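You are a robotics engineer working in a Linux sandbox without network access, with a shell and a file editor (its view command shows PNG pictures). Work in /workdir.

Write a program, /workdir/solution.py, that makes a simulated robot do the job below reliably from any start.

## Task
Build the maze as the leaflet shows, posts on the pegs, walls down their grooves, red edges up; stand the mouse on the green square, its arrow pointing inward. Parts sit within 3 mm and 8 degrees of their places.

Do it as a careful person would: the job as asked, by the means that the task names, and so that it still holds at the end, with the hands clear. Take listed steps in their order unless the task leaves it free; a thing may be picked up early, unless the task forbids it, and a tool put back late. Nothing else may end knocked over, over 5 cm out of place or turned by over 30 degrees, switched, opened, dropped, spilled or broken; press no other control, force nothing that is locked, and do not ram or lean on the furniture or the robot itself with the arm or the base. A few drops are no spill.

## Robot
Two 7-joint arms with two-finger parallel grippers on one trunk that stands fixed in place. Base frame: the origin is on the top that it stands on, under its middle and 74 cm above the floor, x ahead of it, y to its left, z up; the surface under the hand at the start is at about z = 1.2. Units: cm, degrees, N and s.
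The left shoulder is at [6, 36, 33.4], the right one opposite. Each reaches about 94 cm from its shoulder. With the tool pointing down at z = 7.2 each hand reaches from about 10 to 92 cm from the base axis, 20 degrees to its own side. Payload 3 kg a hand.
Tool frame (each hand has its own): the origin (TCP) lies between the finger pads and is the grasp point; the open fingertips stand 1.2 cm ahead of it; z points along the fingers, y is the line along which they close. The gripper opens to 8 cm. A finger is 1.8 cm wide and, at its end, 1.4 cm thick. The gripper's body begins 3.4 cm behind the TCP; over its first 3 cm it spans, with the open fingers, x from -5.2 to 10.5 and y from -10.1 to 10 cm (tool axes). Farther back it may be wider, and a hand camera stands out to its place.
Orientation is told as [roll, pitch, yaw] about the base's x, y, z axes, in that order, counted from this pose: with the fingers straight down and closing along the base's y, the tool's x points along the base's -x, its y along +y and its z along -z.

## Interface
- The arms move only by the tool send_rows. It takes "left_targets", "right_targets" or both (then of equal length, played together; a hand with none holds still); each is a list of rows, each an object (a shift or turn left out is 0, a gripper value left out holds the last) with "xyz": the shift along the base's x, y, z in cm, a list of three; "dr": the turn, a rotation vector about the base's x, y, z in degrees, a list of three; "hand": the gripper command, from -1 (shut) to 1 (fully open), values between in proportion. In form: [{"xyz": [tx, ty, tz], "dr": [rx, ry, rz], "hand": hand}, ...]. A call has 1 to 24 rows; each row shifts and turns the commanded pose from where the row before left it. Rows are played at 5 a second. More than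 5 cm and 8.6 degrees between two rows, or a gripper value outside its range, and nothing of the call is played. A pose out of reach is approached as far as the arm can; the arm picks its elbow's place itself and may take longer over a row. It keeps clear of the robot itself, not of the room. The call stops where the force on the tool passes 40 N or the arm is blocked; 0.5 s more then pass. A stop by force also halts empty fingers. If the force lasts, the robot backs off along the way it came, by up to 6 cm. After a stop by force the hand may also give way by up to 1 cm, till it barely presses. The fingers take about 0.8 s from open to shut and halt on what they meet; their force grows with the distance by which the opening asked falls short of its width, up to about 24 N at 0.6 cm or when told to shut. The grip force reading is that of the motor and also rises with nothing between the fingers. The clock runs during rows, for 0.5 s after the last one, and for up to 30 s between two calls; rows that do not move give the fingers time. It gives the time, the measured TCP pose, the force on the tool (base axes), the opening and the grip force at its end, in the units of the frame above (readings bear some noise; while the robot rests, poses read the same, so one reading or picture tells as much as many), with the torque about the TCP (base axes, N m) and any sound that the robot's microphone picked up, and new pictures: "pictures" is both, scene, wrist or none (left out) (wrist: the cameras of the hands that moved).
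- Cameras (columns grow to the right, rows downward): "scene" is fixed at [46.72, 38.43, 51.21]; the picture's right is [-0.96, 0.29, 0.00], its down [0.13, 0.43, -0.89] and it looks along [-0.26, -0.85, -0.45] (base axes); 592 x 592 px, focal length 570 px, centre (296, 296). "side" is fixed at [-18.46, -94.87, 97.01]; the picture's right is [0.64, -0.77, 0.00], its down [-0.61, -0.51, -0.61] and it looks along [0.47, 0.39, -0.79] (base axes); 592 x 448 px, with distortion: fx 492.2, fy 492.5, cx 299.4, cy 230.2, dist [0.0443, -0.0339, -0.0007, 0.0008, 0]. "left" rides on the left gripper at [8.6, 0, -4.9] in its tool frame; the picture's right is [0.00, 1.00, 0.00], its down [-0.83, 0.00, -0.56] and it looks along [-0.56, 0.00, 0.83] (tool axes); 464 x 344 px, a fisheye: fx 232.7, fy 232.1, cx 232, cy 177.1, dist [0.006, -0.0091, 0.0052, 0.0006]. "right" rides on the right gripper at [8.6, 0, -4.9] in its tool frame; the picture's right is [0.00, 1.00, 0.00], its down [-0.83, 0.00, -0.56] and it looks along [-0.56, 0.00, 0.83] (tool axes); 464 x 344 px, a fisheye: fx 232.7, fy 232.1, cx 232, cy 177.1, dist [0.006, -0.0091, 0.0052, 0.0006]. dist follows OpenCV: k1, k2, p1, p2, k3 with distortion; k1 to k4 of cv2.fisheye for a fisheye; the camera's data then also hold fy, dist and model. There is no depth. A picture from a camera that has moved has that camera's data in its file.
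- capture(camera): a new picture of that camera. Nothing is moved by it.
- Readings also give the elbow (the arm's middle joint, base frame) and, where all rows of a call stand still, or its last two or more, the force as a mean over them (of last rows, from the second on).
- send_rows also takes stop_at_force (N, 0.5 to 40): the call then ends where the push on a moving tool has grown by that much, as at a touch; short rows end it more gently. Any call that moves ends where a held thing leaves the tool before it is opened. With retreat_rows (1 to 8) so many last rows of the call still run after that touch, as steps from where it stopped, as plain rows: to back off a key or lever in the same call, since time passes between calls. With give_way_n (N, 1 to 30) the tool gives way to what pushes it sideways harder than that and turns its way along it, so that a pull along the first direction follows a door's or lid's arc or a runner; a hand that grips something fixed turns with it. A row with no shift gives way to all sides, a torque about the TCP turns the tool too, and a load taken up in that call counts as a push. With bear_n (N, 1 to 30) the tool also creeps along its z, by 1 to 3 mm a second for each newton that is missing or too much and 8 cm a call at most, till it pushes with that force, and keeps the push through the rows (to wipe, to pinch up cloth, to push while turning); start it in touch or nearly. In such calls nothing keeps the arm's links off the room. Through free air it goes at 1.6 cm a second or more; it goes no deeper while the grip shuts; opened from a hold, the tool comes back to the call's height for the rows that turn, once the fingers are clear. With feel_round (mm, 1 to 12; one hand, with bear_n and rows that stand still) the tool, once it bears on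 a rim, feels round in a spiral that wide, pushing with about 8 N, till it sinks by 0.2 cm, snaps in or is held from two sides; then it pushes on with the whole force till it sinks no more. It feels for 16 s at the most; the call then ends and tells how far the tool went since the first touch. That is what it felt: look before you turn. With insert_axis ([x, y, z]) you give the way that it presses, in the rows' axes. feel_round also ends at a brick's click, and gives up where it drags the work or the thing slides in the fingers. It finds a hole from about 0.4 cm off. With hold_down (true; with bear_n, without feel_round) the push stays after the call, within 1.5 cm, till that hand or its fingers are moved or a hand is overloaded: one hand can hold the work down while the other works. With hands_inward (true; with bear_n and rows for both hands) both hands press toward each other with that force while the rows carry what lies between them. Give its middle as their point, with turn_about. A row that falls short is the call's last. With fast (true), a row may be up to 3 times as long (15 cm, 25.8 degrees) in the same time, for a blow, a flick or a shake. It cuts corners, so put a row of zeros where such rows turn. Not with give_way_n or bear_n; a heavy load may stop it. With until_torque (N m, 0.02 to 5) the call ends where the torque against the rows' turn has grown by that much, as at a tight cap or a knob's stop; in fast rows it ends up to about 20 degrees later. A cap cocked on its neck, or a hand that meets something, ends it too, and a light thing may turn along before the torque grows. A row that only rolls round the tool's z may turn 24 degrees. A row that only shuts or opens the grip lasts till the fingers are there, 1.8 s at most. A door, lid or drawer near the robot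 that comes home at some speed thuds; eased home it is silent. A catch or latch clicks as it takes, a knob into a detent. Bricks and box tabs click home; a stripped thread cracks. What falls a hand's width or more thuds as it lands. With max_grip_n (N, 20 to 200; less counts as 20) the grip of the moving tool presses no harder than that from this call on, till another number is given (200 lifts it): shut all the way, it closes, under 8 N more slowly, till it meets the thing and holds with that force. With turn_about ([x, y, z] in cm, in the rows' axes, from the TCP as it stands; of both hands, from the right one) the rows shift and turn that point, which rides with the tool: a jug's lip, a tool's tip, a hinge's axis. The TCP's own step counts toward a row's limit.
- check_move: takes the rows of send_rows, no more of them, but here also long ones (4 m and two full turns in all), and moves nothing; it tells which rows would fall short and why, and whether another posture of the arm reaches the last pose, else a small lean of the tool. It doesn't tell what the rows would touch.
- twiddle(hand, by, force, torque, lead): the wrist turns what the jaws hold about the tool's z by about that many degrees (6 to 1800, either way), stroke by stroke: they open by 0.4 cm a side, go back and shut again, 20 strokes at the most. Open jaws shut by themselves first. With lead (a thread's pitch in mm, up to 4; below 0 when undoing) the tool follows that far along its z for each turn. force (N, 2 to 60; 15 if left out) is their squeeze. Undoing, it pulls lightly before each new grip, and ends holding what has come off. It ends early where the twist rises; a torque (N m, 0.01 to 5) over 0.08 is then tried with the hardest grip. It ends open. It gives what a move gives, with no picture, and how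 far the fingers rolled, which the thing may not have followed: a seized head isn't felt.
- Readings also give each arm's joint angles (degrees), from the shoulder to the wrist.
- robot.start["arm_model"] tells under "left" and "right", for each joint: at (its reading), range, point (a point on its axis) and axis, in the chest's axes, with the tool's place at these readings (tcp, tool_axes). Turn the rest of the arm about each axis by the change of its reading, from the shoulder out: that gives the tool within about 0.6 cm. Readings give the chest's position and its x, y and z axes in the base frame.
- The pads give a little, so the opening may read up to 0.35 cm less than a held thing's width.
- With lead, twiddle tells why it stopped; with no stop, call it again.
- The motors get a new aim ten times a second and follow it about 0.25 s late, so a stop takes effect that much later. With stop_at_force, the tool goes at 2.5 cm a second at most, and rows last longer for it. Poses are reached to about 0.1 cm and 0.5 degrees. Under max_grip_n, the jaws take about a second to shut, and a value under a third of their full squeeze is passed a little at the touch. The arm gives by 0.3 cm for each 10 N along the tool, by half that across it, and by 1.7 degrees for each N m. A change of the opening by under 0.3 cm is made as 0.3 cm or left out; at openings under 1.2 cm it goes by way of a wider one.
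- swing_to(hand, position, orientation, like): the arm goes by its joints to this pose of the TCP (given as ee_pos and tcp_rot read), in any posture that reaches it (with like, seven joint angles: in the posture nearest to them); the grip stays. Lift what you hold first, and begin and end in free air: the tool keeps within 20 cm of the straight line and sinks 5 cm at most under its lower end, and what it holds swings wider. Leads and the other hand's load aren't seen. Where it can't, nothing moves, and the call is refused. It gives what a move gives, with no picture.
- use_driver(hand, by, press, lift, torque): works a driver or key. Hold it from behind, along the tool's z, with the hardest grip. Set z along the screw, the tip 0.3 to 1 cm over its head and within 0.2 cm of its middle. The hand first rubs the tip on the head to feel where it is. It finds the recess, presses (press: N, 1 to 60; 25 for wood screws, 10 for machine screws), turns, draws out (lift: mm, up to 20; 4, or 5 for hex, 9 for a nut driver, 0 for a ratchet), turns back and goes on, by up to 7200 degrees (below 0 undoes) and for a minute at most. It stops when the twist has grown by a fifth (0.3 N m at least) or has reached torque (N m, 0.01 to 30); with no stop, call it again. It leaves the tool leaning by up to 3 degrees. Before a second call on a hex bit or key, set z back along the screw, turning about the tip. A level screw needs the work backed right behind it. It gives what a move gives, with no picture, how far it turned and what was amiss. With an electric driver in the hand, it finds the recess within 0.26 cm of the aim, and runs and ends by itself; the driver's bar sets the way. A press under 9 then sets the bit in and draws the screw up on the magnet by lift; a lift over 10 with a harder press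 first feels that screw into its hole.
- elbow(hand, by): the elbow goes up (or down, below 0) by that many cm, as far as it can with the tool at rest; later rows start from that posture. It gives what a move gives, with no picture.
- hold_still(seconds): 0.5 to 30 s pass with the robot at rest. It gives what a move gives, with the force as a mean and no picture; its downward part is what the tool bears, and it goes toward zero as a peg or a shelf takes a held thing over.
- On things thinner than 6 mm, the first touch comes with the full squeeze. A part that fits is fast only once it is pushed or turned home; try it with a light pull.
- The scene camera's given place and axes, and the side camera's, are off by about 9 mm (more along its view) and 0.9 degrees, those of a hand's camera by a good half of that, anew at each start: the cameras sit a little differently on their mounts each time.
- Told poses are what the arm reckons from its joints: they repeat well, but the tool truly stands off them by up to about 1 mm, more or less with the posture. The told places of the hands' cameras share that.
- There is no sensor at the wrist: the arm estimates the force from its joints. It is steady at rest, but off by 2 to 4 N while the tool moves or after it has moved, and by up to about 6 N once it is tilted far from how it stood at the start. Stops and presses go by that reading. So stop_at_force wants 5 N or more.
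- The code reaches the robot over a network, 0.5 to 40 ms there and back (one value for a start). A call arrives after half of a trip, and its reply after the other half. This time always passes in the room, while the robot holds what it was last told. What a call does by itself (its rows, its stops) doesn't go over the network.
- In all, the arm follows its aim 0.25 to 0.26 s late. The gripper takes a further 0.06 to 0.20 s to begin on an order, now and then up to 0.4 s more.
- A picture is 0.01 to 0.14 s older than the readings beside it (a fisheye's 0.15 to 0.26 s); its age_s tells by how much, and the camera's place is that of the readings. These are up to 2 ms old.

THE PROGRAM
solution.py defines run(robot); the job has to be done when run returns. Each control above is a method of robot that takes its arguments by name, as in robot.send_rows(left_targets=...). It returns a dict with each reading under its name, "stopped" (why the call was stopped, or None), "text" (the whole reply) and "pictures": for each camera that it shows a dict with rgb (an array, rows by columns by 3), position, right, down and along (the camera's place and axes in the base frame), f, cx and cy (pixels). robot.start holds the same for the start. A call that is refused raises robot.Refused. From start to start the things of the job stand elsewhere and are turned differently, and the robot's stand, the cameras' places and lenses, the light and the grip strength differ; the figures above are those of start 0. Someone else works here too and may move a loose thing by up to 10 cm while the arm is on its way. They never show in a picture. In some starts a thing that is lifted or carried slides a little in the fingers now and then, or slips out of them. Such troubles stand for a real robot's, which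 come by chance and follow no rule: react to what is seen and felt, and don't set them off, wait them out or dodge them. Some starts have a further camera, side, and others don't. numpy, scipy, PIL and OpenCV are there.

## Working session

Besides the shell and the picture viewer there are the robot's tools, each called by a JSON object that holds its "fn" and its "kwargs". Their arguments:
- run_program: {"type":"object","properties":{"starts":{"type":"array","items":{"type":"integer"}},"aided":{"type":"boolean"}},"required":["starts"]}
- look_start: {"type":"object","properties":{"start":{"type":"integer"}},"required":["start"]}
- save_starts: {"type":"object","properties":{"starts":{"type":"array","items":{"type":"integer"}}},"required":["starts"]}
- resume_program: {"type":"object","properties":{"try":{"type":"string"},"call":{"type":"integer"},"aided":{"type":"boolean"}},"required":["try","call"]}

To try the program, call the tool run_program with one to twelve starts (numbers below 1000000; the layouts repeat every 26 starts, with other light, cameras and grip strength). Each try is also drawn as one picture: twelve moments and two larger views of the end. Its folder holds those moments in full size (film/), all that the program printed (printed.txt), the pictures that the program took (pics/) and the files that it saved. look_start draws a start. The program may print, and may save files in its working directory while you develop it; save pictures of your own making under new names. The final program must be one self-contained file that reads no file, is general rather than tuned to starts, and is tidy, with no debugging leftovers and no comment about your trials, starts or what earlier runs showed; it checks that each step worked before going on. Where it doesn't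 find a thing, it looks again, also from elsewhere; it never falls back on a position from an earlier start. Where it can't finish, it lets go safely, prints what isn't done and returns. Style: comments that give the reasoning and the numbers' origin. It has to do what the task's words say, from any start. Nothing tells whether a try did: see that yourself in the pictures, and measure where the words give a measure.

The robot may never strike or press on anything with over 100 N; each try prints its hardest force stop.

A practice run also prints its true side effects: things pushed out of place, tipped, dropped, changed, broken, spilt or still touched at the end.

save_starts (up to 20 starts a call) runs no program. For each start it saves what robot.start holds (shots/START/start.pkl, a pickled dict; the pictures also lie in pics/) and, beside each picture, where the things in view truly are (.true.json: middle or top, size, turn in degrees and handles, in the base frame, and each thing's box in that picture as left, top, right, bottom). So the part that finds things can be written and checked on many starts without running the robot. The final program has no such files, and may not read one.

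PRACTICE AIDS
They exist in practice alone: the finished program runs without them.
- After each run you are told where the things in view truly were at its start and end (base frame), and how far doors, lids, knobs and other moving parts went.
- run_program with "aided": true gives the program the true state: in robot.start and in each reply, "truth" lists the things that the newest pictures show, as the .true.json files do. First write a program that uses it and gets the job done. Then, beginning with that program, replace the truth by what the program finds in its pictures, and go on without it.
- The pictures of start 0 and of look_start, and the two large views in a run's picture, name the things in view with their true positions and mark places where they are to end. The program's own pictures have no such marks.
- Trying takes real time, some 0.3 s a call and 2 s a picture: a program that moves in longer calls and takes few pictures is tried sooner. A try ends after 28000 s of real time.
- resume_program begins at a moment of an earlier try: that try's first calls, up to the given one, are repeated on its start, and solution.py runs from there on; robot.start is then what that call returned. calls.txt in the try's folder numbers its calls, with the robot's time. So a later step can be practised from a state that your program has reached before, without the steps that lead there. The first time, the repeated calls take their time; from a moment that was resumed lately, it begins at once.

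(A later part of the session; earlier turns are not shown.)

```bash
cd /workdir && cat src/30_view.py src/40_arm.py
```

```text
# ---------------------------------------------------------------------------
# Pictures of a hand's camera, and fitting edges to them
# ---------------------------------------------------------------------------

def camera_pose(picture):
    axes = np.array([picture['right'], picture['down'], picture['along']]).T
    return pose(Rotation.from_matrix(axes).as_matrix(), picture['position'])


def tint(rgb):
    """A channel that is 0 on wood and on all greys, high on red, low on green and yellow.

    Wood and greys span a plane in colour space, about 1.12 R - 2 G + 0.91 B = 0.
    It is fitted anew to follow the colour cast, and held near that by a weak pull."""
    usual = np.array([1.12, -2.0, 0.91]) / norm(np.array([1.12, -2.0, 0.91]))
    colours, normal = rgb[::3, ::3].reshape(-1, 3).astype(float), usual
    for _ in range(6):
        weight = 1 / (1 + (colours @ normal / 2.5) ** 2) ** 2
        moment = (colours.T * weight) @ colours + 2e4 * (np.eye(3) - np.outer(usual, usual))
        normal = np.linalg.eigh(moment)[1][:, 0]
    return (rgb @ (normal * -2 / normal[1])).astype(np.float32)


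def finger_boxes(tool, opening):
    """The fingers thicken from 1.4 cm at the pad to 2.6 cm at the root."""
    return [(tool @ turn('z', side), (-1.0, opening / 2, low), (1.0, opening / 2 + thick, high))
            for side in (0, 180) for low, high, thick in ((-0.6, 1.2, 1.4), (-3.4, -0.6, 2.6))]


class View:
    """A fisheye picture with the pose of the tool that took it."""

    def __init__(self, picture, tool, mount, opening):
        self.rgb, self.tool, self.mount, self.opening = picture['rgb'], tool, mount, opening
        self.focal = np.array([picture['f'], picture['fy']])
        self.centre = np.array([picture['cx'], picture['cy']])
        self.lens = np.r_[picture['dist'][::-1], 1]
        self.colours = cv2.GaussianBlur(self.rgb, (0, 0), 0.8).astype(float).transpose(2, 0, 1)
        self.tint = tint(self.rgb)
        blue = self.rgb[..., 2].astype(np.float32)
        # The tint is cut off just past 0, or a cap would seem wider beside the green square.
        self.channels = {RED: np.maximum(self.tint, -3), PRINT: np.maximum(-self.tint, -3), PALE: blue, SHADE: blue}
        # Even small, blurred caps reach a tint of 30; wood and blue stay under 12.
        self.reds = (cv2.GaussianBlur(self.tint, (0, 0), 0.8) > 20).astype(np.uint8)
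        # The image circle leaves the corners black.
        self.lit = cv2.erode(cv2.morphologyEx((self.rgb.max(2) > 6).astype(np.uint8), cv2.MORPH_CLOSE,
                                              np.ones((9, 9))), np.ones((7, 7)))

    @property
    def camera(self):
        return self.tool @ self.mount

    def pixels(self, points):
        """Where points, given in the camera's frame, show."""
        across = np.hypot(points[..., 0], points[..., 1]) + 1e-12
        angle = np.arctan2(across, points[..., 2])
        bent = angle * np.polyval(self.lens, np.minimum(angle, 1.3) ** 2) / across
        return points[..., :2] * bent[..., None] * self.focal + self.centre

    def scale(self, frame):
        """Pixels to the cm at a thing."""
        return self.focal[0] / norm(frame[:3, 3] - self.camera[:3, 3])

    def project(self, points):
        return self.pixels(apply(inv(self.camera), points))

    def onto(self, pixels, height):
        """Where the rays of these pixels meet a level plane."""
        bent = (np.asarray(pixels) - self.centre) / self.focal
        radius = angle = norm(bent) + 1e-12
        for _ in range(4):
            angle = radius / np.polyval(self.lens, np.minimum(angle, 1.3) ** 2)
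        rays = np.concatenate([bent * (np.sin(angle) / radius)[..., None], np.cos(angle)[..., None]], -1)
        rays, eye = rays @ self.camera[:3, :3].T, self.camera[:3, 3]
        return eye + rays * ((height - eye[2]) / np.minimum(rays[..., 2:], -1e-3))

    def patches(self, mask, height):
        """The connected patches of a mask, laid on a level plane: for each its
        pose (x along its length), its length and its width."""
        _, labels, stats, _ = cv2.connectedComponentsWithStats(mask.astype(np.uint8) & self.lit)
        for label in np.flatnonzero(stats[1:, cv2.CC_STAT_AREA] >= 8) + 1:
            points = self.onto(np.argwhere(labels == label)[:, ::-1], height)[:, :2]
            (x, y), (length, width), yaw = cv2.minAreaRect(points.astype(np.float32))
            yield flat(x, y, yaw + 90 * (width > length)), max(length, width), min(length, width)

    @staticmethod
    def sample(image, pixels):
        pixels = pixels.astype(np.float32)
        return cv2.remap(image, pixels[..., 0], pixels[..., 1], cv2.INTER_LINEAR)

    def hand(self):
        """What shows of the hand itself: its fingers, and its body along the picture's lower edge."""
        return finger_boxes(self.tool, self.opening) + [(self.tool, (-2.2, -10.1, -11), (2.2, 10.1, -3.4))]

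    def shows(self, points, blockers):
        """Which points lie within the picture with nothing before them."""
        seen = apply(inv(self.camera), points)
        inside = (seen[:, 2] > 0) & (self.sample(self.lit, self.pixels(seen)[None])[0] > 0)
        return inside & ~Boxes(self.hand() + list(blockers)).hide(self.camera[:3, 3], points, 0.12)

    def covered(self, pixels, boxes, grow):
        """Which of these pixels show one of the boxes."""
        result, ends = np.zeros(len(pixels), bool), self.onto(pixels, -1)
        for box in boxes:
            result |= Boxes([box]).hide(self.camera[:3, 3], ends, grow)
        return result

    def trace(self, edges, frame, reach, blockers=()):
        """Looks for the edges of a thing at frame, up to reach pixels to either side.

        Returns the samples found, as (points in the thing's frame, pixels, normals
        in the picture), and how many should have shown."""
        to_camera = inv(self.camera) @ frame
        seen = moved(edges, to_camera)
        points = seen['point']
        # A white face seen edge on, within 7 degrees, is too thin to show.
        grazing = 0.12 * norm(points) * (edges['channel'] >= PALE)
        keep = ((points * seen['front']).sum(1) < -grazing) & ((points * seen['back']).sum(1) >= 0)
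        keep &= self.shows(apply(frame, edges['point']), blockers)
        at = self.pixels(points)
        along = self.pixels(points + 0.01 * seen['along']) - at
        normal = np.c_[-along[:, 1], along[:, 0]] / (norm(along)[:, None] + 1e-12)
        normal *= np.sign(((self.pixels(points + 0.01 * seen['out']) - at) * normal).sum(1))[:, None]
        steps = np.arange(-reach - 2, reach + 2.01, 0.25)
        lines = at[:, None] + steps[:, None] * normal[:, None]
        keep &= self.sample(self.lit, lines).all(1)
        if not keep.any():
            return (np.zeros((0, 3)), np.zeros((0, 2)), np.zeros((0, 2))), 0
        edges, at, normal, lines = edges[keep], at[keep], normal[keep], lines[keep]
        channel = edges['channel'][:, None]
        change = np.diff(np.choose(channel, [self.sample(image, lines) for image in self.channels.values()]))
        # The steepest fall, nearer ones preferred; then the centre of the fall round it.
        fall, middles = np.where(channel == SHADE, np.abs(change), np.maximum(-change, 0)), (steps[1:] + steps[:-1]) / 2
        smooth = cv2.GaussianBlur(fall, (9, 1), 2) * np.exp(-0.5 * (middles / reach) ** 2)
        found = middles[np.where(np.abs(middles) <= reach, smooth, 0).argmax(1)]
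        for _ in range(3):
            weight = fall * np.clip(4.5 - 2 * np.abs(middles - found[:, None]), 0, 1)
            found = (weight * middles).sum(1) / (weight.sum(1) + 1e-6)
        # The grain is under 2 grey levels; the kit's edges fall by 30 and more.
        good = (weight.sum(1) > 16) & (np.abs(found) < reach)
        return (edges['point'][good], (at + found[:, None] * normal)[good], normal[good]), len(edges)

    def misses(self, traced, to_camera):
        """By how many pixels the traced samples miss, with the thing at this pose in the camera's frame."""
        points, pixels, normals = traced
        return ((self.pixels(apply(to_camera, points)) - pixels) * normals).sum(1)


def solve(misses, start, spread, scale):
    """Robust least squares: misses(x) in pixels, good to about scale; x is
    expected within spread of 0."""
    x, spread = np.array(start, float), np.asarray(spread, float)
    for _ in range(5):
        miss = misses(x)
        slope = np.array([(misses(x + step) - miss) / 1e-3 for step in np.eye(len(x)) * 1e-3])
        weight = 1 / (1 + (miss / scale) ** 2) ** 2 / scale ** 2
        x -= np.linalg.solve((slope * weight) @ slope.T + np.diag(spread ** -2.0),
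                             (slope * weight) @ miss + x / spread ** 2)
    return x


def fit(views, edges, frame, spread, reaches, blockers=()):
    """Moves a thing from frame, by about spread at the most along and about its
    own axes, till its edges meet the pictures'. Returns its pose and the share
    of the edge samples that then lie within 0.7 pixels."""
    def misses(x):
        return np.concatenate([view.misses(traced, inv(view.camera) @ frame @ twist(x))
                               for view, (traced, _) in zip(views, traces)])

    x = np.zeros(6)
    for reach in reaches:
        traces = [view.trace(edges, frame @ twist(x), reach, blockers) for view in views]
        x = solve(misses, x, spread, max(0.4, reach / 2.5))
    return frame @ twist(x), (np.abs(misses(x)) < 0.7).sum() / max(sum(due for _, due in traces), 8)


# ---------------------------------------------------------------------------
# An arm: its joints, its shape and its moves
# ---------------------------------------------------------------------------

class Failed(Exception):
    """A step did not work; the text says which."""


class Stuck(Failed):
    """No step is possible with what is known."""


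class Slipped(Failed):
    """A part has left the fingers at this pose."""

    def __init__(self, kind, frame):
        super().__init__(f'a {kind} slipped out of the fingers')
        self.kind, self.frame = kind, frame


class Held:
    """A part in a hand: the grip, the opening that the fingers read on it, and its pose in
    the tool's frame, both as expected and as last seen."""

    def __init__(self, grip, width):
        self.kind, self.grip, self.width = grip.kind, grip, width
        self.expected = self.frame = inv(grip.holding)
        self.offers = 0  # how often it was held out to the other hand


def about(axis, angles):
    """Rotation matrices about y or z for an array of angles in radians."""
    cos, sin, zero = np.cos(angles), np.sin(angles), np.zeros_like(angles)
    rows = ([cos, -sin, zero, sin, cos, zero, zero, zero, zero + 1] if axis == 'z' else
            [cos, zero, sin, zero, zero + 1, zero, -sin, zero, cos])
    return np.stack(rows, -1).reshape(-1, 3, 3)


def balls(xs, ys, zs, radius, more=0):
    """Rows of x, y, z, the true radius, and the radius that the robot keeps off its own body."""
    return [(x, y, z, radius, radius + more) for x in xs for y in ys for z in zs]


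# The hand in the tool's frame, from pictures of one hand by the other; what the robot adds was felt out with check_move.
BULK = np.array(
    balls((0,), np.linspace(-8, 8, 7), (-5.7, -8.6), 2.3, 0.6)                        # the body
    + balls((-5.1,), (-1.2, 1.2), (-4.7, -7.8), 0.4, 0.5)                             # the box on its back
    + balls((9.3,), (0,), (-6.2,), 2.4) + balls((5.5,), (0,), (-7.6,), 1.2)           # the camera on its stalk
    + balls((0,), (0,), (-13.5, -19, -23), 4.6, 0.3)                                  # the wrist
    + balls((0,), (-6.3,), (-13.5,), 2.6, 0.3))
HAND = np.vstack([
    BULK,
    balls((-1.9, 1.9), np.linspace(-9.7, 9.7, 11), (-3.8,), 0.4),  # the body's lower edges
    balls((-1.9, 1.9), (-9.7, 9.7), (-6,), 0.75, 0.2),        # its ends
    balls((-1, 1), (-9.7, 9.7), (-11,), 0, 0.6)])             # the corners over them


# The same as boxes, 0.6 cm larger than life: body, back, camera and wrist.
HAND_BOXES = [((-2.9, -10.7, -11.5), (2.9, 10.7, -2.8)), ((-6.1, -2.2, -8.8), (0, 2.2, -3.7)),
              ((0, -3, -9.4), (12.3, 3, -3.2)), ((-5.2, -9.5, -28), (5.2, 5.2, -8.5))]


@functools.lru_cache(256)
def hand_balls(opening):
    """The hand with its fingers."""
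    result = []
    for sign in (1, -1):
        for z, thick in ((1.0, 0.2), (1.0, 1.2), (0.2, 0.2), (0.2, 1.2), (-0.6, 0.2), (-0.6, 1.2), (-1.6, 1.8), (-2.6, 2.35)):
            result += balls((-0.7, 0, 0.7), (sign * (opening / 2 + thick),), (z,), 0.2, 0.7)
    return np.vstack([HAND, result])


def hands_apart(first, second):
    """The gap between two hands, each given as (the tool's pose, opening)."""
    gaps = []
    for (tool, opening), (other, other_opening) in ((first, second), (second, first)):
        boxes, shape = Boxes(finger_boxes(tool, opening) + [(tool, *box) for box in HAND_BOXES]), hand_balls(other_opening)
        gaps.append((boxes.distance(apply(other, shape[:, :3])) - shape[:, 3]).min())
    return min(gaps)


def part_balls(kind, frame):
    """A held part as balls; frame is its pose in the tool's frame."""
    (half_x, half_y), radius = HALF[kind], 0.3
    result = np.array(balls(np.linspace(radius - half_x, half_x - radius, 2 + int(half_x)),
                            (radius - half_y, half_y - radius), (radius, TALL[kind] - radius), radius))
    result[:, :3] = apply(frame, result[:, :3])
    return result


class Arm:
    # Link lengths, as robot.start['arm_model'] tells them: shoulder to elbow, the
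    # elbow's offset, elbow to wrist, the wrist's offset, wrist to TCP.
    UPPER, CROOK, FORE, OFFSET, HAND_LENGTH = 31.6, 8.25, 38.4, 8.8, 20.7
    # The balls of links(): wrist (2), forearm (4), elbow (3), upper arm (2), shoulder (2).
    LINK_RADII = np.array([4.8, 4.5, 3.5, 3.5, 6, 6, 5.7, 5.7, 5.7, 6, 6, 5.8, 5.8])

    def __init__(self, robot, side):
        self.robot, self.side, self.reading = robot, side, robot.hold_still(seconds=0.5)
        model = robot.start['arm_model'][side]
        self.shoulder = np.add(robot.start['chest position'], model['point'][0])
        self.range = np.array(model['range'])
        # The left arm counts its joints 1, 3, 5 and 7 the other way round.
        self.sense = np.where(np.arange(7) % 2, 1, np.sign(model['axis'][0][2]))
        self.told_mount = inv(self.tool) @ camera_pose(self.picture())
        self.mount = self.told_mount  # until the camera is calibrated
        self.held = None

    # -- readings --

    @property
    def tool(self):
        return (pose(place=self.reading[self.side + '_ee_pos'])
                @ turn('xyz', self.reading[self.side + '_tcp_rot']) @ DOWN)

    @property
    def joints(self):
        return np.array(self.reading[self.side + '_joint angles'])

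    @property
    def opening(self):
        return self.reading[self.side + '_grip_width']

    @property
    def blocked(self):
        """Whether the last call ended because a link met something."""
        return 'blocked' in (self.reading['stopped'] or '')

    def read(self, reading):
        self.reading = reading
        if self.held and self.opening < self.held.width - 0.5:
            lost, self.held = self.held, None
            log('SLIPPED', self) #DEV
            raise Slipped(lost.kind, self.tool @ lost.frame)

    def shape(self):
        """The hand, its fingers and what they hold, as balls."""
        return np.vstack([hand_balls(self.opening)] + ([part_balls(self.held.kind, self.held.frame)] if self.held else []))

    # -- kinematics --

    def chain(self, postures):
        """For rows of joint angles: how five links are turned, where elbow and wrist are, and the tool's poses."""
        q = np.radians(np.atleast_2d(postures) * self.sense).T
        root = about('z', q[0])
        upper = root @ about('y', q[1]) @ about('z', q[2])
        fore = upper @ about('y', q[3])
        wrist = fore @ about('z', q[4])
        hand = wrist @ about('y', q[5])
        elbow = self.shoulder + upper @ [self.CROOK, 0, self.UPPER]
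        centre = elbow + fore @ [-self.CROOK, 0, self.FORE]
        tools = np.tile(np.eye(4), (q.shape[1], 1, 1))
        tools[:, :3, :3] = hand @ about('z', q[6])
        tools[:, :3, 3] = centre + hand @ [-self.OFFSET, 0, self.HAND_LENGTH]
        return root, upper, fore, wrist, hand, elbow, centre, tools

    def links(self, postures):
        """For rows of joint angles: the tool's poses and the middles of the links' balls."""
        root, upper, _, wrist, _, elbow, centre, tools = self.chain(postures)
        middles = ([centre + wrist @ at for at in ([0, 0, 0], [0, 7, 0], [0, 8, -9], [0, 6, -16], [0, 0, -24], [0, 0, -32])]
                   + [elbow + upper @ [0, y, 0] for y in (0, -5.5, 5.5)]
                   + [self.shoulder + upper @ [0, 0, z] for z in (22, 12)]
                   + [self.shoulder + root @ [0, y, 0] for y in (-7, 7)])
        return tools, np.stack(middles, 1)

    def freedom(self, postures):
        """The Jacobian's least singular value, in m and radians. Under about 0.05 the
        joints have to race for a small move, and the robot refuses to carry things."""
        root, upper, fore, wrist, hand, elbow, centre, tools = self.chain(postures)
        axes = np.stack([root @ Z, root @ Y, upper @ Z, upper @ Y, fore @ Z, wrist @ Y, hand @ Z], 1)
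        tcp = tools[:, :3, 3]
        levers = np.stack([tcp - point for point in [self.shoulder] * 3 + [elbow, centre, centre, tcp]], 1)
        jacobian = np.concatenate([np.cross(axes, levers) / 100, axes], -1)
        return np.sqrt(np.abs(np.linalg.eigvalsh(jacobian.transpose(0, 2, 1) @ jacobian)[:, 0]))

    def postures(self, tool):
        """All postures that reach a pose, one for each degree of joint 7 and each branch."""
        q7 = np.radians(np.arange(*self.range[6]) * self.sense[6])
        hand = tool[:3, :3] @ about('z', -q7)
        back = (self.shoulder - tool[:3, 3]) @ hand + [-self.OFFSET, 0, self.HAND_LENGTH]
        upper, fore = np.hypot(self.CROOK, self.UPPER), np.hypot(self.CROOK, self.FORE)
        found = []
        with np.errstate(invalid='ignore'):
            # The distance from wrist to shoulder sets the elbow, its direction joints 5 and 6.
            q4 = (np.arccos((norm(back) ** 2 - upper ** 2 - fore ** 2) / (2 * upper * fore))
                  + np.arctan2(self.CROOK, self.UPPER) + np.arctan2(self.CROOK, self.FORE))
            seen = -(about('y', -q4) @ [self.CROOK, 0, self.UPPER] + [-self.CROOK, 0, self.FORE])
            lean = np.arcsin(-back[:, 1] / seen[:, 0])
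            for q5, side in itertools.product((lean, np.pi - lean), (1, -1)):
                q6 = np.arctan2(seen[:, 0] * np.cos(q5), seen[:, 2]) - np.arctan2(back[:, 0], back[:, 2])
                rest = hand @ about('y', -q6) @ about('z', -q5) @ about('y', -q4)
                found.append(np.c_[np.arctan2(side * rest[:, 1, 2], side * rest[:, 0, 2]), side * np.arccos(rest[:, 2, 2]),
                                   np.arctan2(side * rest[:, 2, 1], -side * rest[:, 2, 0]), q4, q5, q6, q7])
            found = np.degrees(np.vstack(found)) * self.sense
            found[:, :6] = (found[:, :6] + 180) % 360 - 180
            # The elbow is straight at 27 degrees.
            return found[(self.play(found).min(1) > 1.5) & (found[:, 3] > 35)]

    def play(self, postures):
        """How far each joint is from its ends."""
        return np.minimum(postures - self.range[:, 0], self.range[:, 1] - postures)

    # -- moves --

    def rows_to(self, target, stride):
        """Rows along the straight line from the measured pose to target."""
        tool = self.tool
        way, swing = target[:3, 3] - tool[:3, 3], untwist(target @ inv(tool))[3:]
        count = int(np.ceil(max(norm(way) / stride, norm(swing) / min(8, 5 * stride), 1)))
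        return [{'xyz': (way / count).tolist(), 'dr': (swing / count).tolist()}] * count

    def play_rows(self, rows, **options):
        """Tells whether all rows were played."""
        for first in range(0, len(rows), 24):
            self.read(self.robot.send_rows(**{self.side + '_targets': rows[first:first + 24]}, **options))
            log('rows', self) #DEV
            if self.reading['stopped']:
                return False
        return True

    def can_reach(self, target):
        """Whether the robot itself finds the straight move to a pose clear."""
        row = {'xyz': (target[:3, 3] - self.tool[:3, 3]).tolist(), 'dr': untwist(target @ inv(self.tool))[3:].tolist()}
        text = self.robot.check_move(**{self.side + '_targets': [row]})['text']
        if 'short' in text: note('check_move:', text, self.joints.round().tolist(), target[:3, 3].round(1)) #DEV
        return 'short' not in text

    def move(self, target, stride=2.0, **options):
        """A straight move; tells whether it got there."""
        return (self.play_rows(self.rows_to(target, stride), **options)
                and norm(self.tool[:3, 3] - target[:3, 3]) < 0.5)

    def settle(self, target):
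        """Moves on till the readings meet target as well as the joints' friction lets them."""
        for _ in range(3):
            if norm(self.tool[:3, 3] - target[:3, 3]) < 0.05 and angle_between(self.tool, target) < 0.35:
                break
            if not self.move(target, 1.0, stop_at_force=10):
                raise Failed('the hand was held up where it should be free')

    def rise(self, height):
        """Straight up till the TCP is this high."""
        for _ in range(3):
            if self.tool[2, 3] < height - 0.5:
                self.move(shift(z=height - self.tool[2, 3]) @ self.tool, 1.5)

    def swing(self, posture, halvings=3):
        """Goes by the joints to a posture; tells whether it got there. The robot takes
        the halves of many a swing that it refuses whole, and the shortest as straight moves."""
        tool = self.links(posture)[0][0]
        angles = Rotation.from_matrix((tool @ DOWN)[:3, :3]).as_euler('xyz', degrees=True)
        try:
            self.read(self.robot.swing_to(hand=self.side, position=tool[:3, 3].tolist(),
                                          orientation=angles.tolist(), like=list(map(float, posture))))
        except self.robot.Refused:
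            note('REFUSED swing', self.side, self.joints.round().tolist(), np.round(posture).tolist(), tool[:3, 3].round(1), angles.round(), halvings) #DEV
            if halvings:
                return self.swing((self.joints + posture) / 2, halvings - 1) and self.swing(posture, halvings - 1)
            if not (self.can_reach(tool) and self.move(tool)):
                return False
        log('swing(%d)' % np.abs(posture - self.joints).max(), self) #DEV
        if self.reading['stopped'] or norm(self.tool[:3, 3] - tool[:3, 3]) > 1:
            raise Failed(f'the {self.side} arm was stopped in a swing: {self.reading["stopped"]}')
        # The arm has a say in where its elbow goes; from a quite different posture, the planned way on is void.
        return np.abs(posture - self.joints).max() < 35

    def jaws(self, opening):
        self.play_rows([{'hand': float(np.clip(opening / 4 - 1, -1, 1))}])

    def picture(self):
        return self.robot.capture(camera=self.side)['pictures'][self.side]

    def look(self):
        """A picture at rest: it is up to 0.26 s old, and the arm follows its aim as late."""
        self.read(self.robot.hold_still(seconds=0.5))
        picture = self.picture()
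        view = View(picture, camera_pose(picture) @ inv(self.told_mount), self.mount, self.opening)
        keep(view, picture, self) #DEV
        return view
```

```bash
cd /workdir && cat src/50_room.py src/60_sight.py
```

```text
# ---------------------------------------------------------------------------
# What is in the way, and ways round it
# ---------------------------------------------------------------------------

# The robot's camera mast (foot, plate and leaning pole) and the back of an arm's base.
MAST = [(np.eye(4), (-3.5, -3.5, 0), (3.5, 3.5, 8.5)), (np.eye(4), (-12, -2.9, 8.5), (7.2, 2.9, 10.5)),
        (shift(z=9) @ turn('y', -10), (-2.5, -2.5, 0), (2.5, 2.5, 90))]
BASE_BACK = (-15.5, -9.5, 0), (-4, 9.5, 7)
# Upright columns as the robot reckons them (felt out with check_move): radius, bottom, top.
MAST_FOOT, BASE_FOOT, BASE_NECK = (4.3, 0, 3.5), (7.15, 4.5, 14.2), (6.0, 0, 33.4)
FOOT_ASIDE = (0.4, 0.65)  # a base's foot lies this far ahead of its axis and toward the mast
FOOT_GUARD = 9.0          # a standing part that is forced nearer to the foot's middle wedges fast under its bulge
# The board is screwed to a bench that stands in a corner of the room.
BOARD_AHEAD = 36.0                   # of the robot, give or take 2 cm
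BENCH_BACK, BENCH_END = 38.0, -60.0  # from the board's middle
# Further along it stand a scrap tray, another kit and that kit's leaflet.
NEIGHBOURS = [((-14, 57, 0), (4, 80, 5)), ((-14, 80, 0), (4, 150, 14)), ((5, 66, 0), (BENCH_BACK, 150, 27))]
# The leaflet leans back by 30 degrees; its frame lies in the middle of its lower edge.
LEAFLET_LEAN, LEAFLET_HALF, LEAFLET_LENGTH = 30.0, 21.5, 30.0
LEAFLET_FOOT = 18.0  # behind the board's middle, give or take a few cm


class Loose:
    """A part that is not built in yet, and from how far it was seen."""

    def __init__(self, kind, frame, seen_from=np.inf):
        self.kind, self.frame, self.seen_from = kind, frame, seen_from
        self.presses = 0  # how often it was pressed toward a seat
        self.escapes = 0  # how often a hand came for it in vain

    @property
    def upright(self):
        return self.frame[2, 2] > 0.998

    @property
    def standing(self):
        """Upright on the table or on the board's floor."""
        return self.upright and min(abs(self.frame[2, 3]), abs(self.frame[2, 3] - FLOOR)) < 0.05

    @property
    def middle(self):
        return middle_of(self.kind, self.frame)


class Room:
    """What is known to be where."""

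    def __init__(self, arms):
        self.arms = arms
        self.feet = np.array([arm.shoulder[:2] + FOOT_ASIDE * np.sign(arm.shoulder[:2] * (1, -1)) for arm in arms])
        self.board = None
        self.leaflet = None
        self.built = []    # slots
        self.loose = []
        self.mishaps = []  # (arm, the tool's pose at which something went wrong)

    def things(self, without=()):
        """The board and all parts as boxes, but for the given slots and loose parts."""
        if self.board is None:
            return []
        half_x, half_y = 1.5 * PITCH + 1, 2 * PITCH + 1
        boxes = [(self.board, (-half_x, -half_y, 0), (half_x, half_y, FLOOR))]
        boxes += [box_of(slot[0], self.board @ seat(slot)) for slot in RIM + self.built if slot not in without]
        boxes += [(self.board @ seat(slot), (-PEG[0], -PEG[0], 0), (PEG[0], PEG[0], PEG[1])) for slot in LEAFLET[0]]
        return boxes + [box for part in self.loose if part not in without for box in solids(part.kind, part.frame)]

    def caps(self):
        """Boxes round all that is red and not a standing loose part."""
        tops = [box_of(slot[0], self.board @ seat(slot)) for slot in RIM + self.built]
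        return ([(frame, (x, y, high[2] - CAP), high) for frame, (x, y, _), high in tops]
                + [box_of(part.kind, part.frame) for part in self.loose if not part.standing])

    def easel(self):
        """The leaflet's stand as a box; as wide as it may be while its place is not known."""
        frame, half = self.leaflet, LEAFLET_HALF
        if frame is None:
            frame, half = ((shift(x=BOARD_AHEAD + LEAFLET_FOOT - 3), 200) if self.board is None else
                           (self.board @ shift(x=LEAFLET_FOOT - 1), LEAFLET_HALF + 6))
        return frame @ turn('y', LEAFLET_LEAN), (0, -half, 0), (16, half, LEAFLET_LENGTH)

    def blockers(self, looking=None):
        """The big things that may stand between an arm's camera and the table, as boxes."""
        boxes = MAST + [self.easel()]
        for arm in self.arms:
            boxes += [(shift(*arm.shoulder[:2]), (-6.5, -6.5, 0), (6.5, 6.5, arm.shoulder[2])), (shift(*arm.shoulder[:2]), *BASE_BACK)]
            middles = arm.links(arm.joints)[1][0]
            boxes += [(pose(place=middle), (-0.8 * radius,) * 3, (0.8 * radius,) * 3) for middle, radius in zip(middles, Arm.LINK_RADII)]
        if looking and looking.held:
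            boxes.append(box_of(looking.held.kind, looking.tool @ looking.held.frame))
        return boxes

    def off_feet(self, points):
        """How far points stay outside the guards round the arms' bases."""
        return norm(points[..., None, :2] - self.feet).min() - FOOT_GUARD

    def on_board(self, point):
        x, y, _ = apply(inv(self.board), point)
        return abs(x) < 1.5 * PITCH + 1.3 and abs(y) < 2 * PITCH + 1.3

    def on_table(self, point):
        """Whether a place is on the bench near the board, but not on the board or under the leaflet."""
        x, y, _ = apply(inv(self.board), point)
        under_leaflet = Boxes([self.easel()]).distance(np.r_[point[:2], 1]) < 0
        return -45 < x < BENCH_BACK and BENCH_END < y < NEIGHBOURS[0][0][1] and not self.on_board(point) and not under_leaflet

    def floor(self, point):
        return FLOOR * self.on_board(point)

    def parked(self, arm):
        """A high posture, turned to the arm's own side as far as the room's wall lets it."""
        options = np.array([[q1, -25, 0, 120, 0, 85, np.clip(q1, -45, 0)] for q1 in range(-70, 1, 10)], float)
        end = -50 if self.board is None else self.board[1, 3] + BENCH_END
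        return options[np.argmax(arm.links(options)[0][:, 1, 3] > end + 15)]


class Space:
    """The free space of one arm, with the other in a given posture.

    Gaps are what is left beyond a margin. The robot stops by itself 2 cm short of its own
    body, and keeps a wrist 5.5 cm farther from the other arm than that; the room's walls and
    the leaflet are known to about half of 1 cm."""
    OWN_MARGIN, WRIST_MARGIN, ROOM_MARGIN = 2.0, 5.5, 1.0

    def __init__(self, room, arm, other_posture, without=()):
        self.room, self.arm = room, arm
        other = next(each for each in room.arms if each is not arm)
        tools, middles = other.links(other_posture)
        self.other = (np.vstack([middles[0], apply(tools[0], [(0, -6, -5), (0, 6, -5), (9, 0, -6), (0, 0, -14), (0, 0, -22)])]),
                      np.r_[Arm.LINK_RADII, 7, 7, 3, 7, 5])
        self.columns = ([(np.zeros(2), *MAST_FOOT)] + [(foot, *BASE_FOOT) for foot in room.feet]
                        + [(each.shoulder[:2], *BASE_NECK) for each in room.arms])
        self.backs = Boxes((shift(*each.shoulder[:2]), *BASE_BACK) for each in room.arms)
        self.furniture = Boxes(MAST + [room.easel()] + ([] if room.board is None else [(room.board, *box) for box in NEIGHBOURS]))
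        self.things = Boxes(room.things(without))

    def _gap(self, points, radii):
        own = np.minimum(self.backs.distance(points), (norm(points[..., None, :] - self.other[0]) - self.other[1]).min(-1))
        for middle, radius, bottom, top in self.columns:
            across, over = norm(points[..., :2] - middle) - radius, np.maximum(points[..., 2] - top, bottom - points[..., 2])
            own = np.minimum(own, np.where(over > 0, np.hypot(np.maximum(across, 0), over), across))
        x, y = (BOARD_AHEAD - 3, -np.inf) if self.room.board is None else self.room.board[:2, 3]
        room = np.minimum(self.furniture.distance(points), np.minimum(x + BENCH_BACK - points[..., 0], points[..., 1] - y - BENCH_END))
        return (np.minimum(own - self.OWN_MARGIN, room - self.ROOM_MARGIN) - radii).min(-1)

    def hand_gaps(self, tools, shape):
        """For poses of the tool: the gaps of these balls to the big things, to the parts and to the table."""
        points = np.einsum('nij,kj->nki', tools[:, :3, :3], shape[:, :3]) + tools[:, None, :3, 3]
        heights = points[..., 2] - shape[:, 3]
        near, gaps = heights < FLOOR + HEIGHT + 4, np.full(heights.shape, np.inf)
        gaps[near] = self.things.distance(points[near])
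        return self._gap(points, shape[:, 4]), (gaps - shape[:, 3]).min(-1), heights.min(-1)

    def link_gaps(self, postures):
        """The gaps of the arm's links, and of its wrist and hand to its own shoulder."""
        tools, middles = self.arm.links(postures)
        radii = Arm.LINK_RADII
        gap = np.minimum(self._gap(middles[:, :10], radii[:10]), (middles[:, :10, 2] - radii[:10]).min(1) - 7)
        hand = np.einsum('nij,kj->nki', tools[:, :3, :3], BULK[:, :3]) + tools[:, None, :3, 3]
        front, front_radii = np.concatenate([middles[:, :3], hand], 1), np.r_[radii[:3], BULK[:, 3]]
        own = (norm(front[:, :, None] - middles[:, None, 10:]) - front_radii[:, None] - radii[10:]).min((1, 2))
        other = (norm(middles[:, :1] - self.other[0]) - self.other[1]).min(1) - radii[0] - self.WRIST_MARGIN
        return np.minimum(gap, np.minimum(own, other) - self.OWN_MARGIN)

    def postures(self, tool):
        """The clear postures at a pose, and how awkward each is (about 1 for each fault)."""
        postures = self.arm.postures(tool)
        gap = self.link_gaps(postures)
        postures, gap = postures[gap > 0], gap[gap > 0]
        middles = self.arm.links(postures)[1]
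        plane = np.cross(middles[:, 0] - self.arm.shoulder, Z)
        elbow_out = np.abs(((middles[:, 6] - self.arm.shoulder) * plane).sum(1)) / norm(plane)
        return postures, ((np.maximum(1 - self.arm.play(postures) / 15, 0) ** 2).sum(1) + elbow_out / 40
                          + np.maximum(1 - gap / 3, 0) + np.maximum(55 - postures[:, 3], 0) / 15
                          + np.maximum(30 - middles[:, 6, 2], 0) / 5 + np.maximum(2 - self.arm.freedom(postures) / 0.04, 0)
                          + 1.5 * (np.abs(postures[:, 4]) > 100))

    def distrust(self, tool):
        """The cost of going again to where something went wrong; twice the very same is enough."""
        cost = 0
        for arm, old in self.room.mishaps:
            distance, angle = norm(old[:3, 3] - tool[:3, 3]), angle_between(old, tool)
            if arm is self.arm and distance < 4 and angle < 40:
                cost += 3 if distance < 1 and angle < 8 else 0.5
        return cost if cost < 6 else np.inf

    def descent(self, tools, shape, least=0.15, leeway=0.0):
        """For a line of poses from the lowest up: how awkward they are, and the postures at the highest
        from which the arm can follow them, best first. The hand keeps least off the parts and the
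        table; it may use up leeway of the margin round the big things."""
        big, *others = np.min(self.hand_gaps(np.array(tools), shape), 1)
        small = min(*others, 4)
        if big < -leeway or min(others) < least or self.distrust(tools[0]) == np.inf:
            return np.inf, []
        postures, cost = self.postures(tools[0])
        for tool in tools[1:]:
            higher, higher_cost = self.postures(tool)
            change = np.abs(higher[:, None] - postures).max(-1)
            total = np.where(change < 30, np.maximum(cost, higher_cost[:, None]) + change / 100, np.inf).min(1, initial=np.inf)
            postures, cost = higher[total < np.inf], total[total < np.inf]
        if not len(postures):
            return np.inf, []
        order = np.argsort(cost)
        order = order[cost[order] < cost.min() + 0.5]
        return cost.min() + max(1 - big / 2, 0) + max(1 - small / 0.6, 0) + self.distrust(tools[0]), postures[order]

    def route(self, start, goal, shape, detour, freedom):
        """Postures through which the arm swings clear from start to goal, or None.

        swing_to goes straight by the joints as long as the tool keeps within 20 cm of
        its line and sinks less than 5 cm, so longer legs are cut in halves."""
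        def gaps(postures):
            big, small, height = self.hand_gaps(self.arm.links(postures)[0], shape)
            return np.array([np.minimum(big, self.link_gaps(postures)), small, height, self.arm.freedom(postures)]).min(1)

        def line(first, last):
            return np.linspace(first, last, 3 + int(np.abs(last - first).max() / 3))

        def clear(first, last):
            return (gaps(line(first, last)) > least).all()

        def legs(first, last):
            places = self.arm.links(line(first, last))[0][:, :3, 3]
            astray = norm(places - np.linspace(places[0], places[-1], len(places))).max()
            if astray < 16 and places[:, 2].min() > min(places[0, 2], places[-1, 2]) - 3:
                return [last]
            return legs(first, (first + last) / 2) + legs((first + last) / 2, last)

        # The hand stays over parts that are not known yet, and nowhere comes closer to things than at its ends.
        least = np.minimum(gaps(np.array([start, goal])), (2, 3, HEIGHT + 2, freedom)) - (0.3, 0.3, 0.3, 0.005)
        if not detour and clear(start, goal):
            return legs(start, goal)
        dice = np.random.default_rng(detour)
        for spread, count in itertools.product((8, 16, 30, 50), (1, 2)):
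            for _ in range(40):
                vias = np.linspace(start, goal, count + 2)[1:-1] + dice.normal(0, spread, 7) + dice.normal(0, spread / 2, (count, 7))
                path = [start, *np.clip(vias, self.arm.range[:, 0] + 8, self.arm.range[:, 1] - 8), goal]
                if np.min(path, 0)[3] > 35 and (gaps(np.array(path[1:-1])) > least).all() and all(map(clear, path, path[1:])):
                    return sum(map(legs, path, path[1:]), [])
        return None


# ---------------------------------------------------------------------------
# Finding things in a picture
# ---------------------------------------------------------------------------

LEVEL = np.array([1, 1, 0.01, 0.01, 0.01, 10])  # how a part that stands on the table may lie off a guess
# The share of its top's edges that makes a part sure; the cap of a wall that lies flat reaches about 0.7.
SURE = {'post': 0.6, 'wall': 0.8, 'mouse': 0.6}


def find_board(view):
    """The board's pose, guessed from its two printed squares and fitted by its edges; or None."""
    (red, green, blue), hue = view.rgb.astype(float).transpose(2, 0, 1), view.tint
    yellow = (hue < -15) & (green < red) & (blue < 0.35 * green)
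    masks = (hue < -40) & (green > 1.2 * red), cv2.dilate(yellow.astype(np.uint8), np.ones((3, 3))) > 0
    starts, goals = ([frame[:3, 3] + FLOOR * Z for frame, length, width in view.patches(mask, FLOOR)
                      if SQUARE < width and length < 3 * SQUARE] for mask in masks)
    eye, across = view.camera[:3, 3], node(*CHEQUERED_CELL) - node(*GREEN_CELL)
    for start, goal in itertools.product(starts, goals):
        # The known distance of the squares makes up for the camera's uncertain height.
        scale = norm(across) / norm(goal - start)
        if abs(scale - 1) < 0.15:
            yaw = np.degrees(np.arctan2(*(goal - start)[1::-1]) - np.arctan2(*across[1::-1]))
            guess = pose(place=eye + ((start + goal) / 2 - eye) * scale - FLOOR * Z) @ turn('z', yaw)
            board, share = fit([view], BOARD_EDGES, guess, [1, 1, 1, 1.5, 1.5, 2], (6, 4, 3, 2, 2), rim_boxes(guess))
            note('board share', share, untwist(board).round(2)) #DEV
            if share > 0.55:
                return board
    return None


def rim_boxes(board):
    return [box_of(slot[0], board @ seat(slot)) for slot in RIM]


def fit_standing(view, kind, guess, blockers):
    """The pose of a part that stands near guess, and the share of its top's edges that agree."""
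    return fit([view], TOP_EDGES[kind], guess, LEVEL, (max(2, 0.35 * view.scale(guess)), 2, 2), blockers)


def outline(kind, frame, margin=0.0):
    """Points round the top of a part."""
    half_x, half_y = np.add(HALF[kind], margin)
    return apply(frame, [(x * half_x, y * half_y, TALL[kind]) for x in (-1, -0.5, 0, 0.5, 1) for y in (-1, 1)])


def guess_standing(view, reds, floor):
    """Red patches of a cap's size, and red marks beside a blue patch, as (kind, poses to try)."""
    red, _, blue = view.colours
    noses = [frame for frame, length, width in view.patches(blue > 1.4 * red + 6, floor + 0.5) if 1.5 < width and length < 8]
    for frame, length, width in view.patches(reds, floor + TALL['mouse']):
        for nose in noses:
            if 0.7 < width and length < 2.8 and 1.2 < apart(frame, nose) < 3.6:
                yaw = np.degrees(np.arctan2(*(nose - frame)[1::-1, 3]))
                yield 'mouse', [flat(*frame[:2, 3], yaw + more, floor) @ shift(x=-BLOCK_AT) for more in (0, -20, 20)]
    for frame, length, width in view.patches(reds, floor + HEIGHT):
        frame = shift(z=floor) @ frame
        blur = 2 / view.scale(frame)
        if 7 < length < 9.5 + blur and width < 1.7 + blur:
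            yield 'wall', [frame]
        elif 1.0 < width and length < 2.4 + blur:
            yield 'post', [frame @ turn('z', yaw) for yaw in (0, 30, 60)]  # too small for its patch to tell its turn


def find_standing(view, floor, wanted, blockers, caps):
    """The parts that stand on a floor, in full view at places that are wanted, as
    (kind, pose). The red of caps, which are known to be something else, is left out."""
    reds, found = view.reds.copy(), []
    reds[reds > 0] = ~view.covered(np.argwhere(reds)[:, ::-1], caps, 0.25)
    for kind, guesses in guess_standing(view, reds, floor):
        # The mouse's arrow, or a piece of a wall's cap, must not pass for a post.
        taken = Boxes(box_of(*each) for each in found).distance(guesses[0][:3, 3] + Z) < 0.3
        margin = 0.3 if kind == 'post' else -1.0 if kind == 'mouse' else -0.3
        if not taken and wanted(guesses[0][:3, 3]) and view.shows(outline(kind, guesses[0], margin), blockers).all():
            frame, share = max((fit_standing(view, kind, guess, blockers) for guess in guesses), key=lambda result: result[1])
            note('  seen', kind, frame[:3, 3].round(2), round(yaw_of(frame), 1), round(share, 2)) #DEV
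            if share > SURE[kind]:
                found.append((kind, frame))
    return found


def find_leaflet(view, board):
    """The leaflet's frame, from where its sides stand out against the wood; or None."""
    guess = board @ shift(x=LEAFLET_FOOT)
    lean, across, up = turn('y', LEAFLET_LEAN), np.arange(-32, 32, 0.2), np.linspace(2, 12, 11)
    pixels = view.project(apply(guess @ lean, [[(0, y, z) for y in across] for z in up]))
    red, _, blue = view.sample(view.rgb, pixels).astype(float).transpose(2, 0, 1)
    paper = np.median(blue / (red + 1), 0)  # white, grey and black have twice the wood's share of blue
    span, rim = round(2 * LEAFLET_HALF / 0.2), 8
    step = np.convolve(paper, np.repeat([1, -1], rim), 'same')
    start = rim + np.argmax(step[rim:-span - rim] - step[span + rim:-rim])
    guess = guess @ shift(y=across[start] + LEAFLET_HALF)
    edges = moved(np.concatenate([edge(side * LEAFLET_HALF, Z, np.linspace(1, 13, 25), side, -X, NONE, PALE)
                                  for side in (Y, -Y)]), lean)
    frame, share = fit([view], edges, guess, [1, 1, 0.01, 0.01, 0.01, 1], (6, 4, 2, 2), rim_boxes(board))
    note('leaflet', untwist(inv(board) @ frame).round(2), round(share, 2)) #DEV
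    return frame if share > 0.5 else None


def fit_held(view, held, tool):
    """The pose of a held part in the frame of the tool that holds it, the share of
    its edges that agree, and whether it has slid.

    The pads leave it free only to slide along them and to swivel between them. A free fit
    always agrees a little better, so it counts only if it is clearly better and clearly elsewhere."""
    upright = held.grip.upright
    edges, top = (moved(each[held.kind], held.expected) for each in (ALL_EDGES if upright else FALLEN_EDGES, TOP_EDGES))
    fingers = finger_boxes(tool, held.width)

    def fit_from(start, coarse, fine):
        if upright:
            start, _ = fit([view], top, start, coarse, (10, 6, 4), fingers)
        return fit([view], edges, start, fine, (4, 3, 2, 2) if upright else (8, 6, 4, 3, 2), fingers)

    firm, share = fit_from(tool, *[(0.15, 0.1, 0.15, 0.3, 0.3, 0.3)] * 2)
    free, free_share = max((fit_from(shift(z=-drop) @ tool @ turn('y', swivel), (0.5, 0.1, 0.5, 0.3, 5, 0.3), (0.3, 0.1, 0.3, 0.3, 5, 0.3))
                            for drop, swivel in itertools.product((0, 0.6, 1.2), (0, -10, 10))), key=lambda result: result[1])
    corners = outline(held.kind, held.expected)
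    slid = free_share > share + 0.15 and norm(view.project(apply(free, corners)) - view.project(apply(firm, corners))).max() > 2
    note('held', untwist(inv(tool @ held.expected) @ (free if slid else firm) @ held.expected).round(2), round(share, 2), round(free_share, 2), 'SLID' * int(slid)) #DEV
    return inv(tool) @ (free if slid else firm) @ held.expected, free_share if slid else share, slid


# ---------------------------------------------------------------------------
# Finding parts that have fallen
# ---------------------------------------------------------------------------

def strange(view, known):
    """For every second row and column: 1 where an unknown part shows, -1 where the
    table or the board does, and 0 where that is unclear or one of the known boxes shows.

    Upward faces are bright and neutral, with 1.5 to 1.7 times the wood's share of blue;
    upright faces are dim and take on the wood's colour; the board is under a quarter as bright as the wood."""
    red, _, blue = view.colours[:, ::2, ::2]
    hue, lit = view.tint[::2, ::2], view.lit[::2, ::2] > 0
    wood = lit & (blue < 0.7 * red) & (red > 40) & (np.abs(hue) < 10)
    if wood.sum() < 300:
        wood = lit & (hue > 20)
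        blue = blue / 0.55
    else:
        blue = blue / np.median(blue[wood] / red[wood])
    bright = np.percentile(red[wood], 70) if wood.any() else 140
    signs = -1.0 * ((blue < 1.17 * red) | (blue < 0.55 * bright) | (hue < -15))
    signs[((blue > 1.38 * red) & (blue > bright) & (hue > -15)) | (view.reds[::2, ::2] > 0)] = 1
    signs = cv2.morphologyEx(signs, cv2.MORPH_CLOSE, np.ones((3, 3))) * lit  # over a post's dark groove
    signs[signs != 0] *= ~view.covered(2 * np.argwhere(signs)[:, ::-1], view.hand() + known, 0.2)
    return signs.astype(np.float32)


def skin(kind):
    """Points on a part's faces, from its middle, and their normals, each as long as its share of the area."""
    half = np.r_[WALL_BODY if kind == 'wall' else HALF[kind][0], HALF[kind][1], HEIGHT / 2]
    points, normals = [], []
    for axis, sign in itertools.product(range(3), (1, -1)):
        counts = np.where(np.arange(3) == axis, 1, np.ceil(half / 0.4)).astype(int)
        grid = (np.array(list(np.ndindex(*counts))) * 2 + 1 - counts) * half / counts
        points += list(grid + sign * half * np.eye(3)[axis])
        normals += [sign * np.eye(3)[axis] * 4 * half.prod() / half[axis] / len(grid)] * len(grid)
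    return np.array(points), np.array(normals)


def cover(views, signs, kind, seed, things):
    """The pose near seed in which a part covers most of what is strange in these pictures and
    least of the table, and that area. The best poses of each round, shaken ever less, make the next."""
    points, normals = skin(kind)
    maps = [cv2.GaussianBlur(each, (0, 0), 0.8) for each in signs]

    def areas(turns, middles):
        placed, facing = points @ turns.transpose(0, 2, 1) + middles[:, None], normals @ turns.transpose(0, 2, 1)
        total = 0
        for view, image in zip(views, maps):
            rays = view.camera[:3, 3] - placed
            seen = np.maximum((facing * rays).sum(-1) / norm(rays), 0)
            total = total + (seen * view.sample(image, view.project(placed) / 2)).sum(1) / len(views)
        # It rests on the table or on something, and within nothing.
        heights = np.minimum(things.distance(placed[:, ::5]), placed[:, ::5, 2]).min(1)
        return total - 3 * np.abs(heights)

    dice, count = np.random.default_rng(0), 400
    leans = dice.normal(0, 30, (count, 2)) * (dice.random((count, 2)) < 0.4)
    leans[:, 0] += 90 * (dice.random(count) < 0.85)
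    turns = Rotation.from_euler('xyz', np.c_[leans, dice.uniform(0, 360, count)], degrees=True)
    middles = seed + dice.normal(0, 1, (count, 3))
    for shake in np.geomspace(1, 0.05, 16):
        best = np.repeat(np.argsort(-areas(turns.as_matrix(), middles))[:20], 8)
        turns = Rotation.from_rotvec(dice.normal(0, 14 * shake, (len(best), 3)), degrees=True) * turns[best]
        middles = middles[best] + dice.normal(0, 0.7 * shake, (len(best), 3))
    area = areas(turns.as_matrix(), middles)
    return pose(turns[area.argmax()].as_matrix(), middles[area.argmax()]) @ shift(z=-HEIGHT / 2), area.max()


def fit_fallen(views, kind, guess, blockers, leeway):
    """The pose of a part that lies about at guess, and the share of its edges that agree.
    One that lies flat can only shift and turn on its floor; any other by about leeway in cm."""
    up = np.abs(guess[2, :3]) > 0.9999
    spread = np.r_[np.where(up, 0.01, 0.5), np.where(up, 6, 0.01)] if up.any() else np.repeat([leeway, 15 * leeway], 3)
    return fit(views, FALLEN_EDGES[kind], guess, spread, (4, 3, 2, 2), blockers)


def find_fallen(views, seed, floor, things, blockers):
    """The post or wall that lies at seed, as (kind, pose); or None. The first of things is the board."""
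    blockers = things[1:] + blockers
    signs = [strange(view, blockers) for view in views]
    near = Boxes(box for box in things if Boxes([box]).distance(seed) < 9)
    (guess, area), kind = max(((cover(views, signs, kind, seed, near), kind) for kind in FALLEN_EDGES), key=lambda result: result[0][1])
    # Only the red cap tells its top from its foot. Most parts come to lie flat, so that is believed sooner.
    results = []
    for end in (guess, guess @ shift(z=HEIGHT) @ turn('x', 180)):
        results.append(fit_fallen(views, kind, end, blockers, 0.4))
        frame, share = fit_fallen(views, kind, laid_flat(kind, end, floor), blockers, 0.4)
        results.append((frame, share + 0.06))
    frame, share = max(results, key=lambda result: result[1])
    note('fallen', kind, middle_of(kind, frame).round(2), frame[2, :3].round(2), 'area', round(area, 1), 'shares', [round(float(each), 2) for _, each in results]) #DEV
    return (kind, frame) if area > 1.2 and share > 0.45 else None
```

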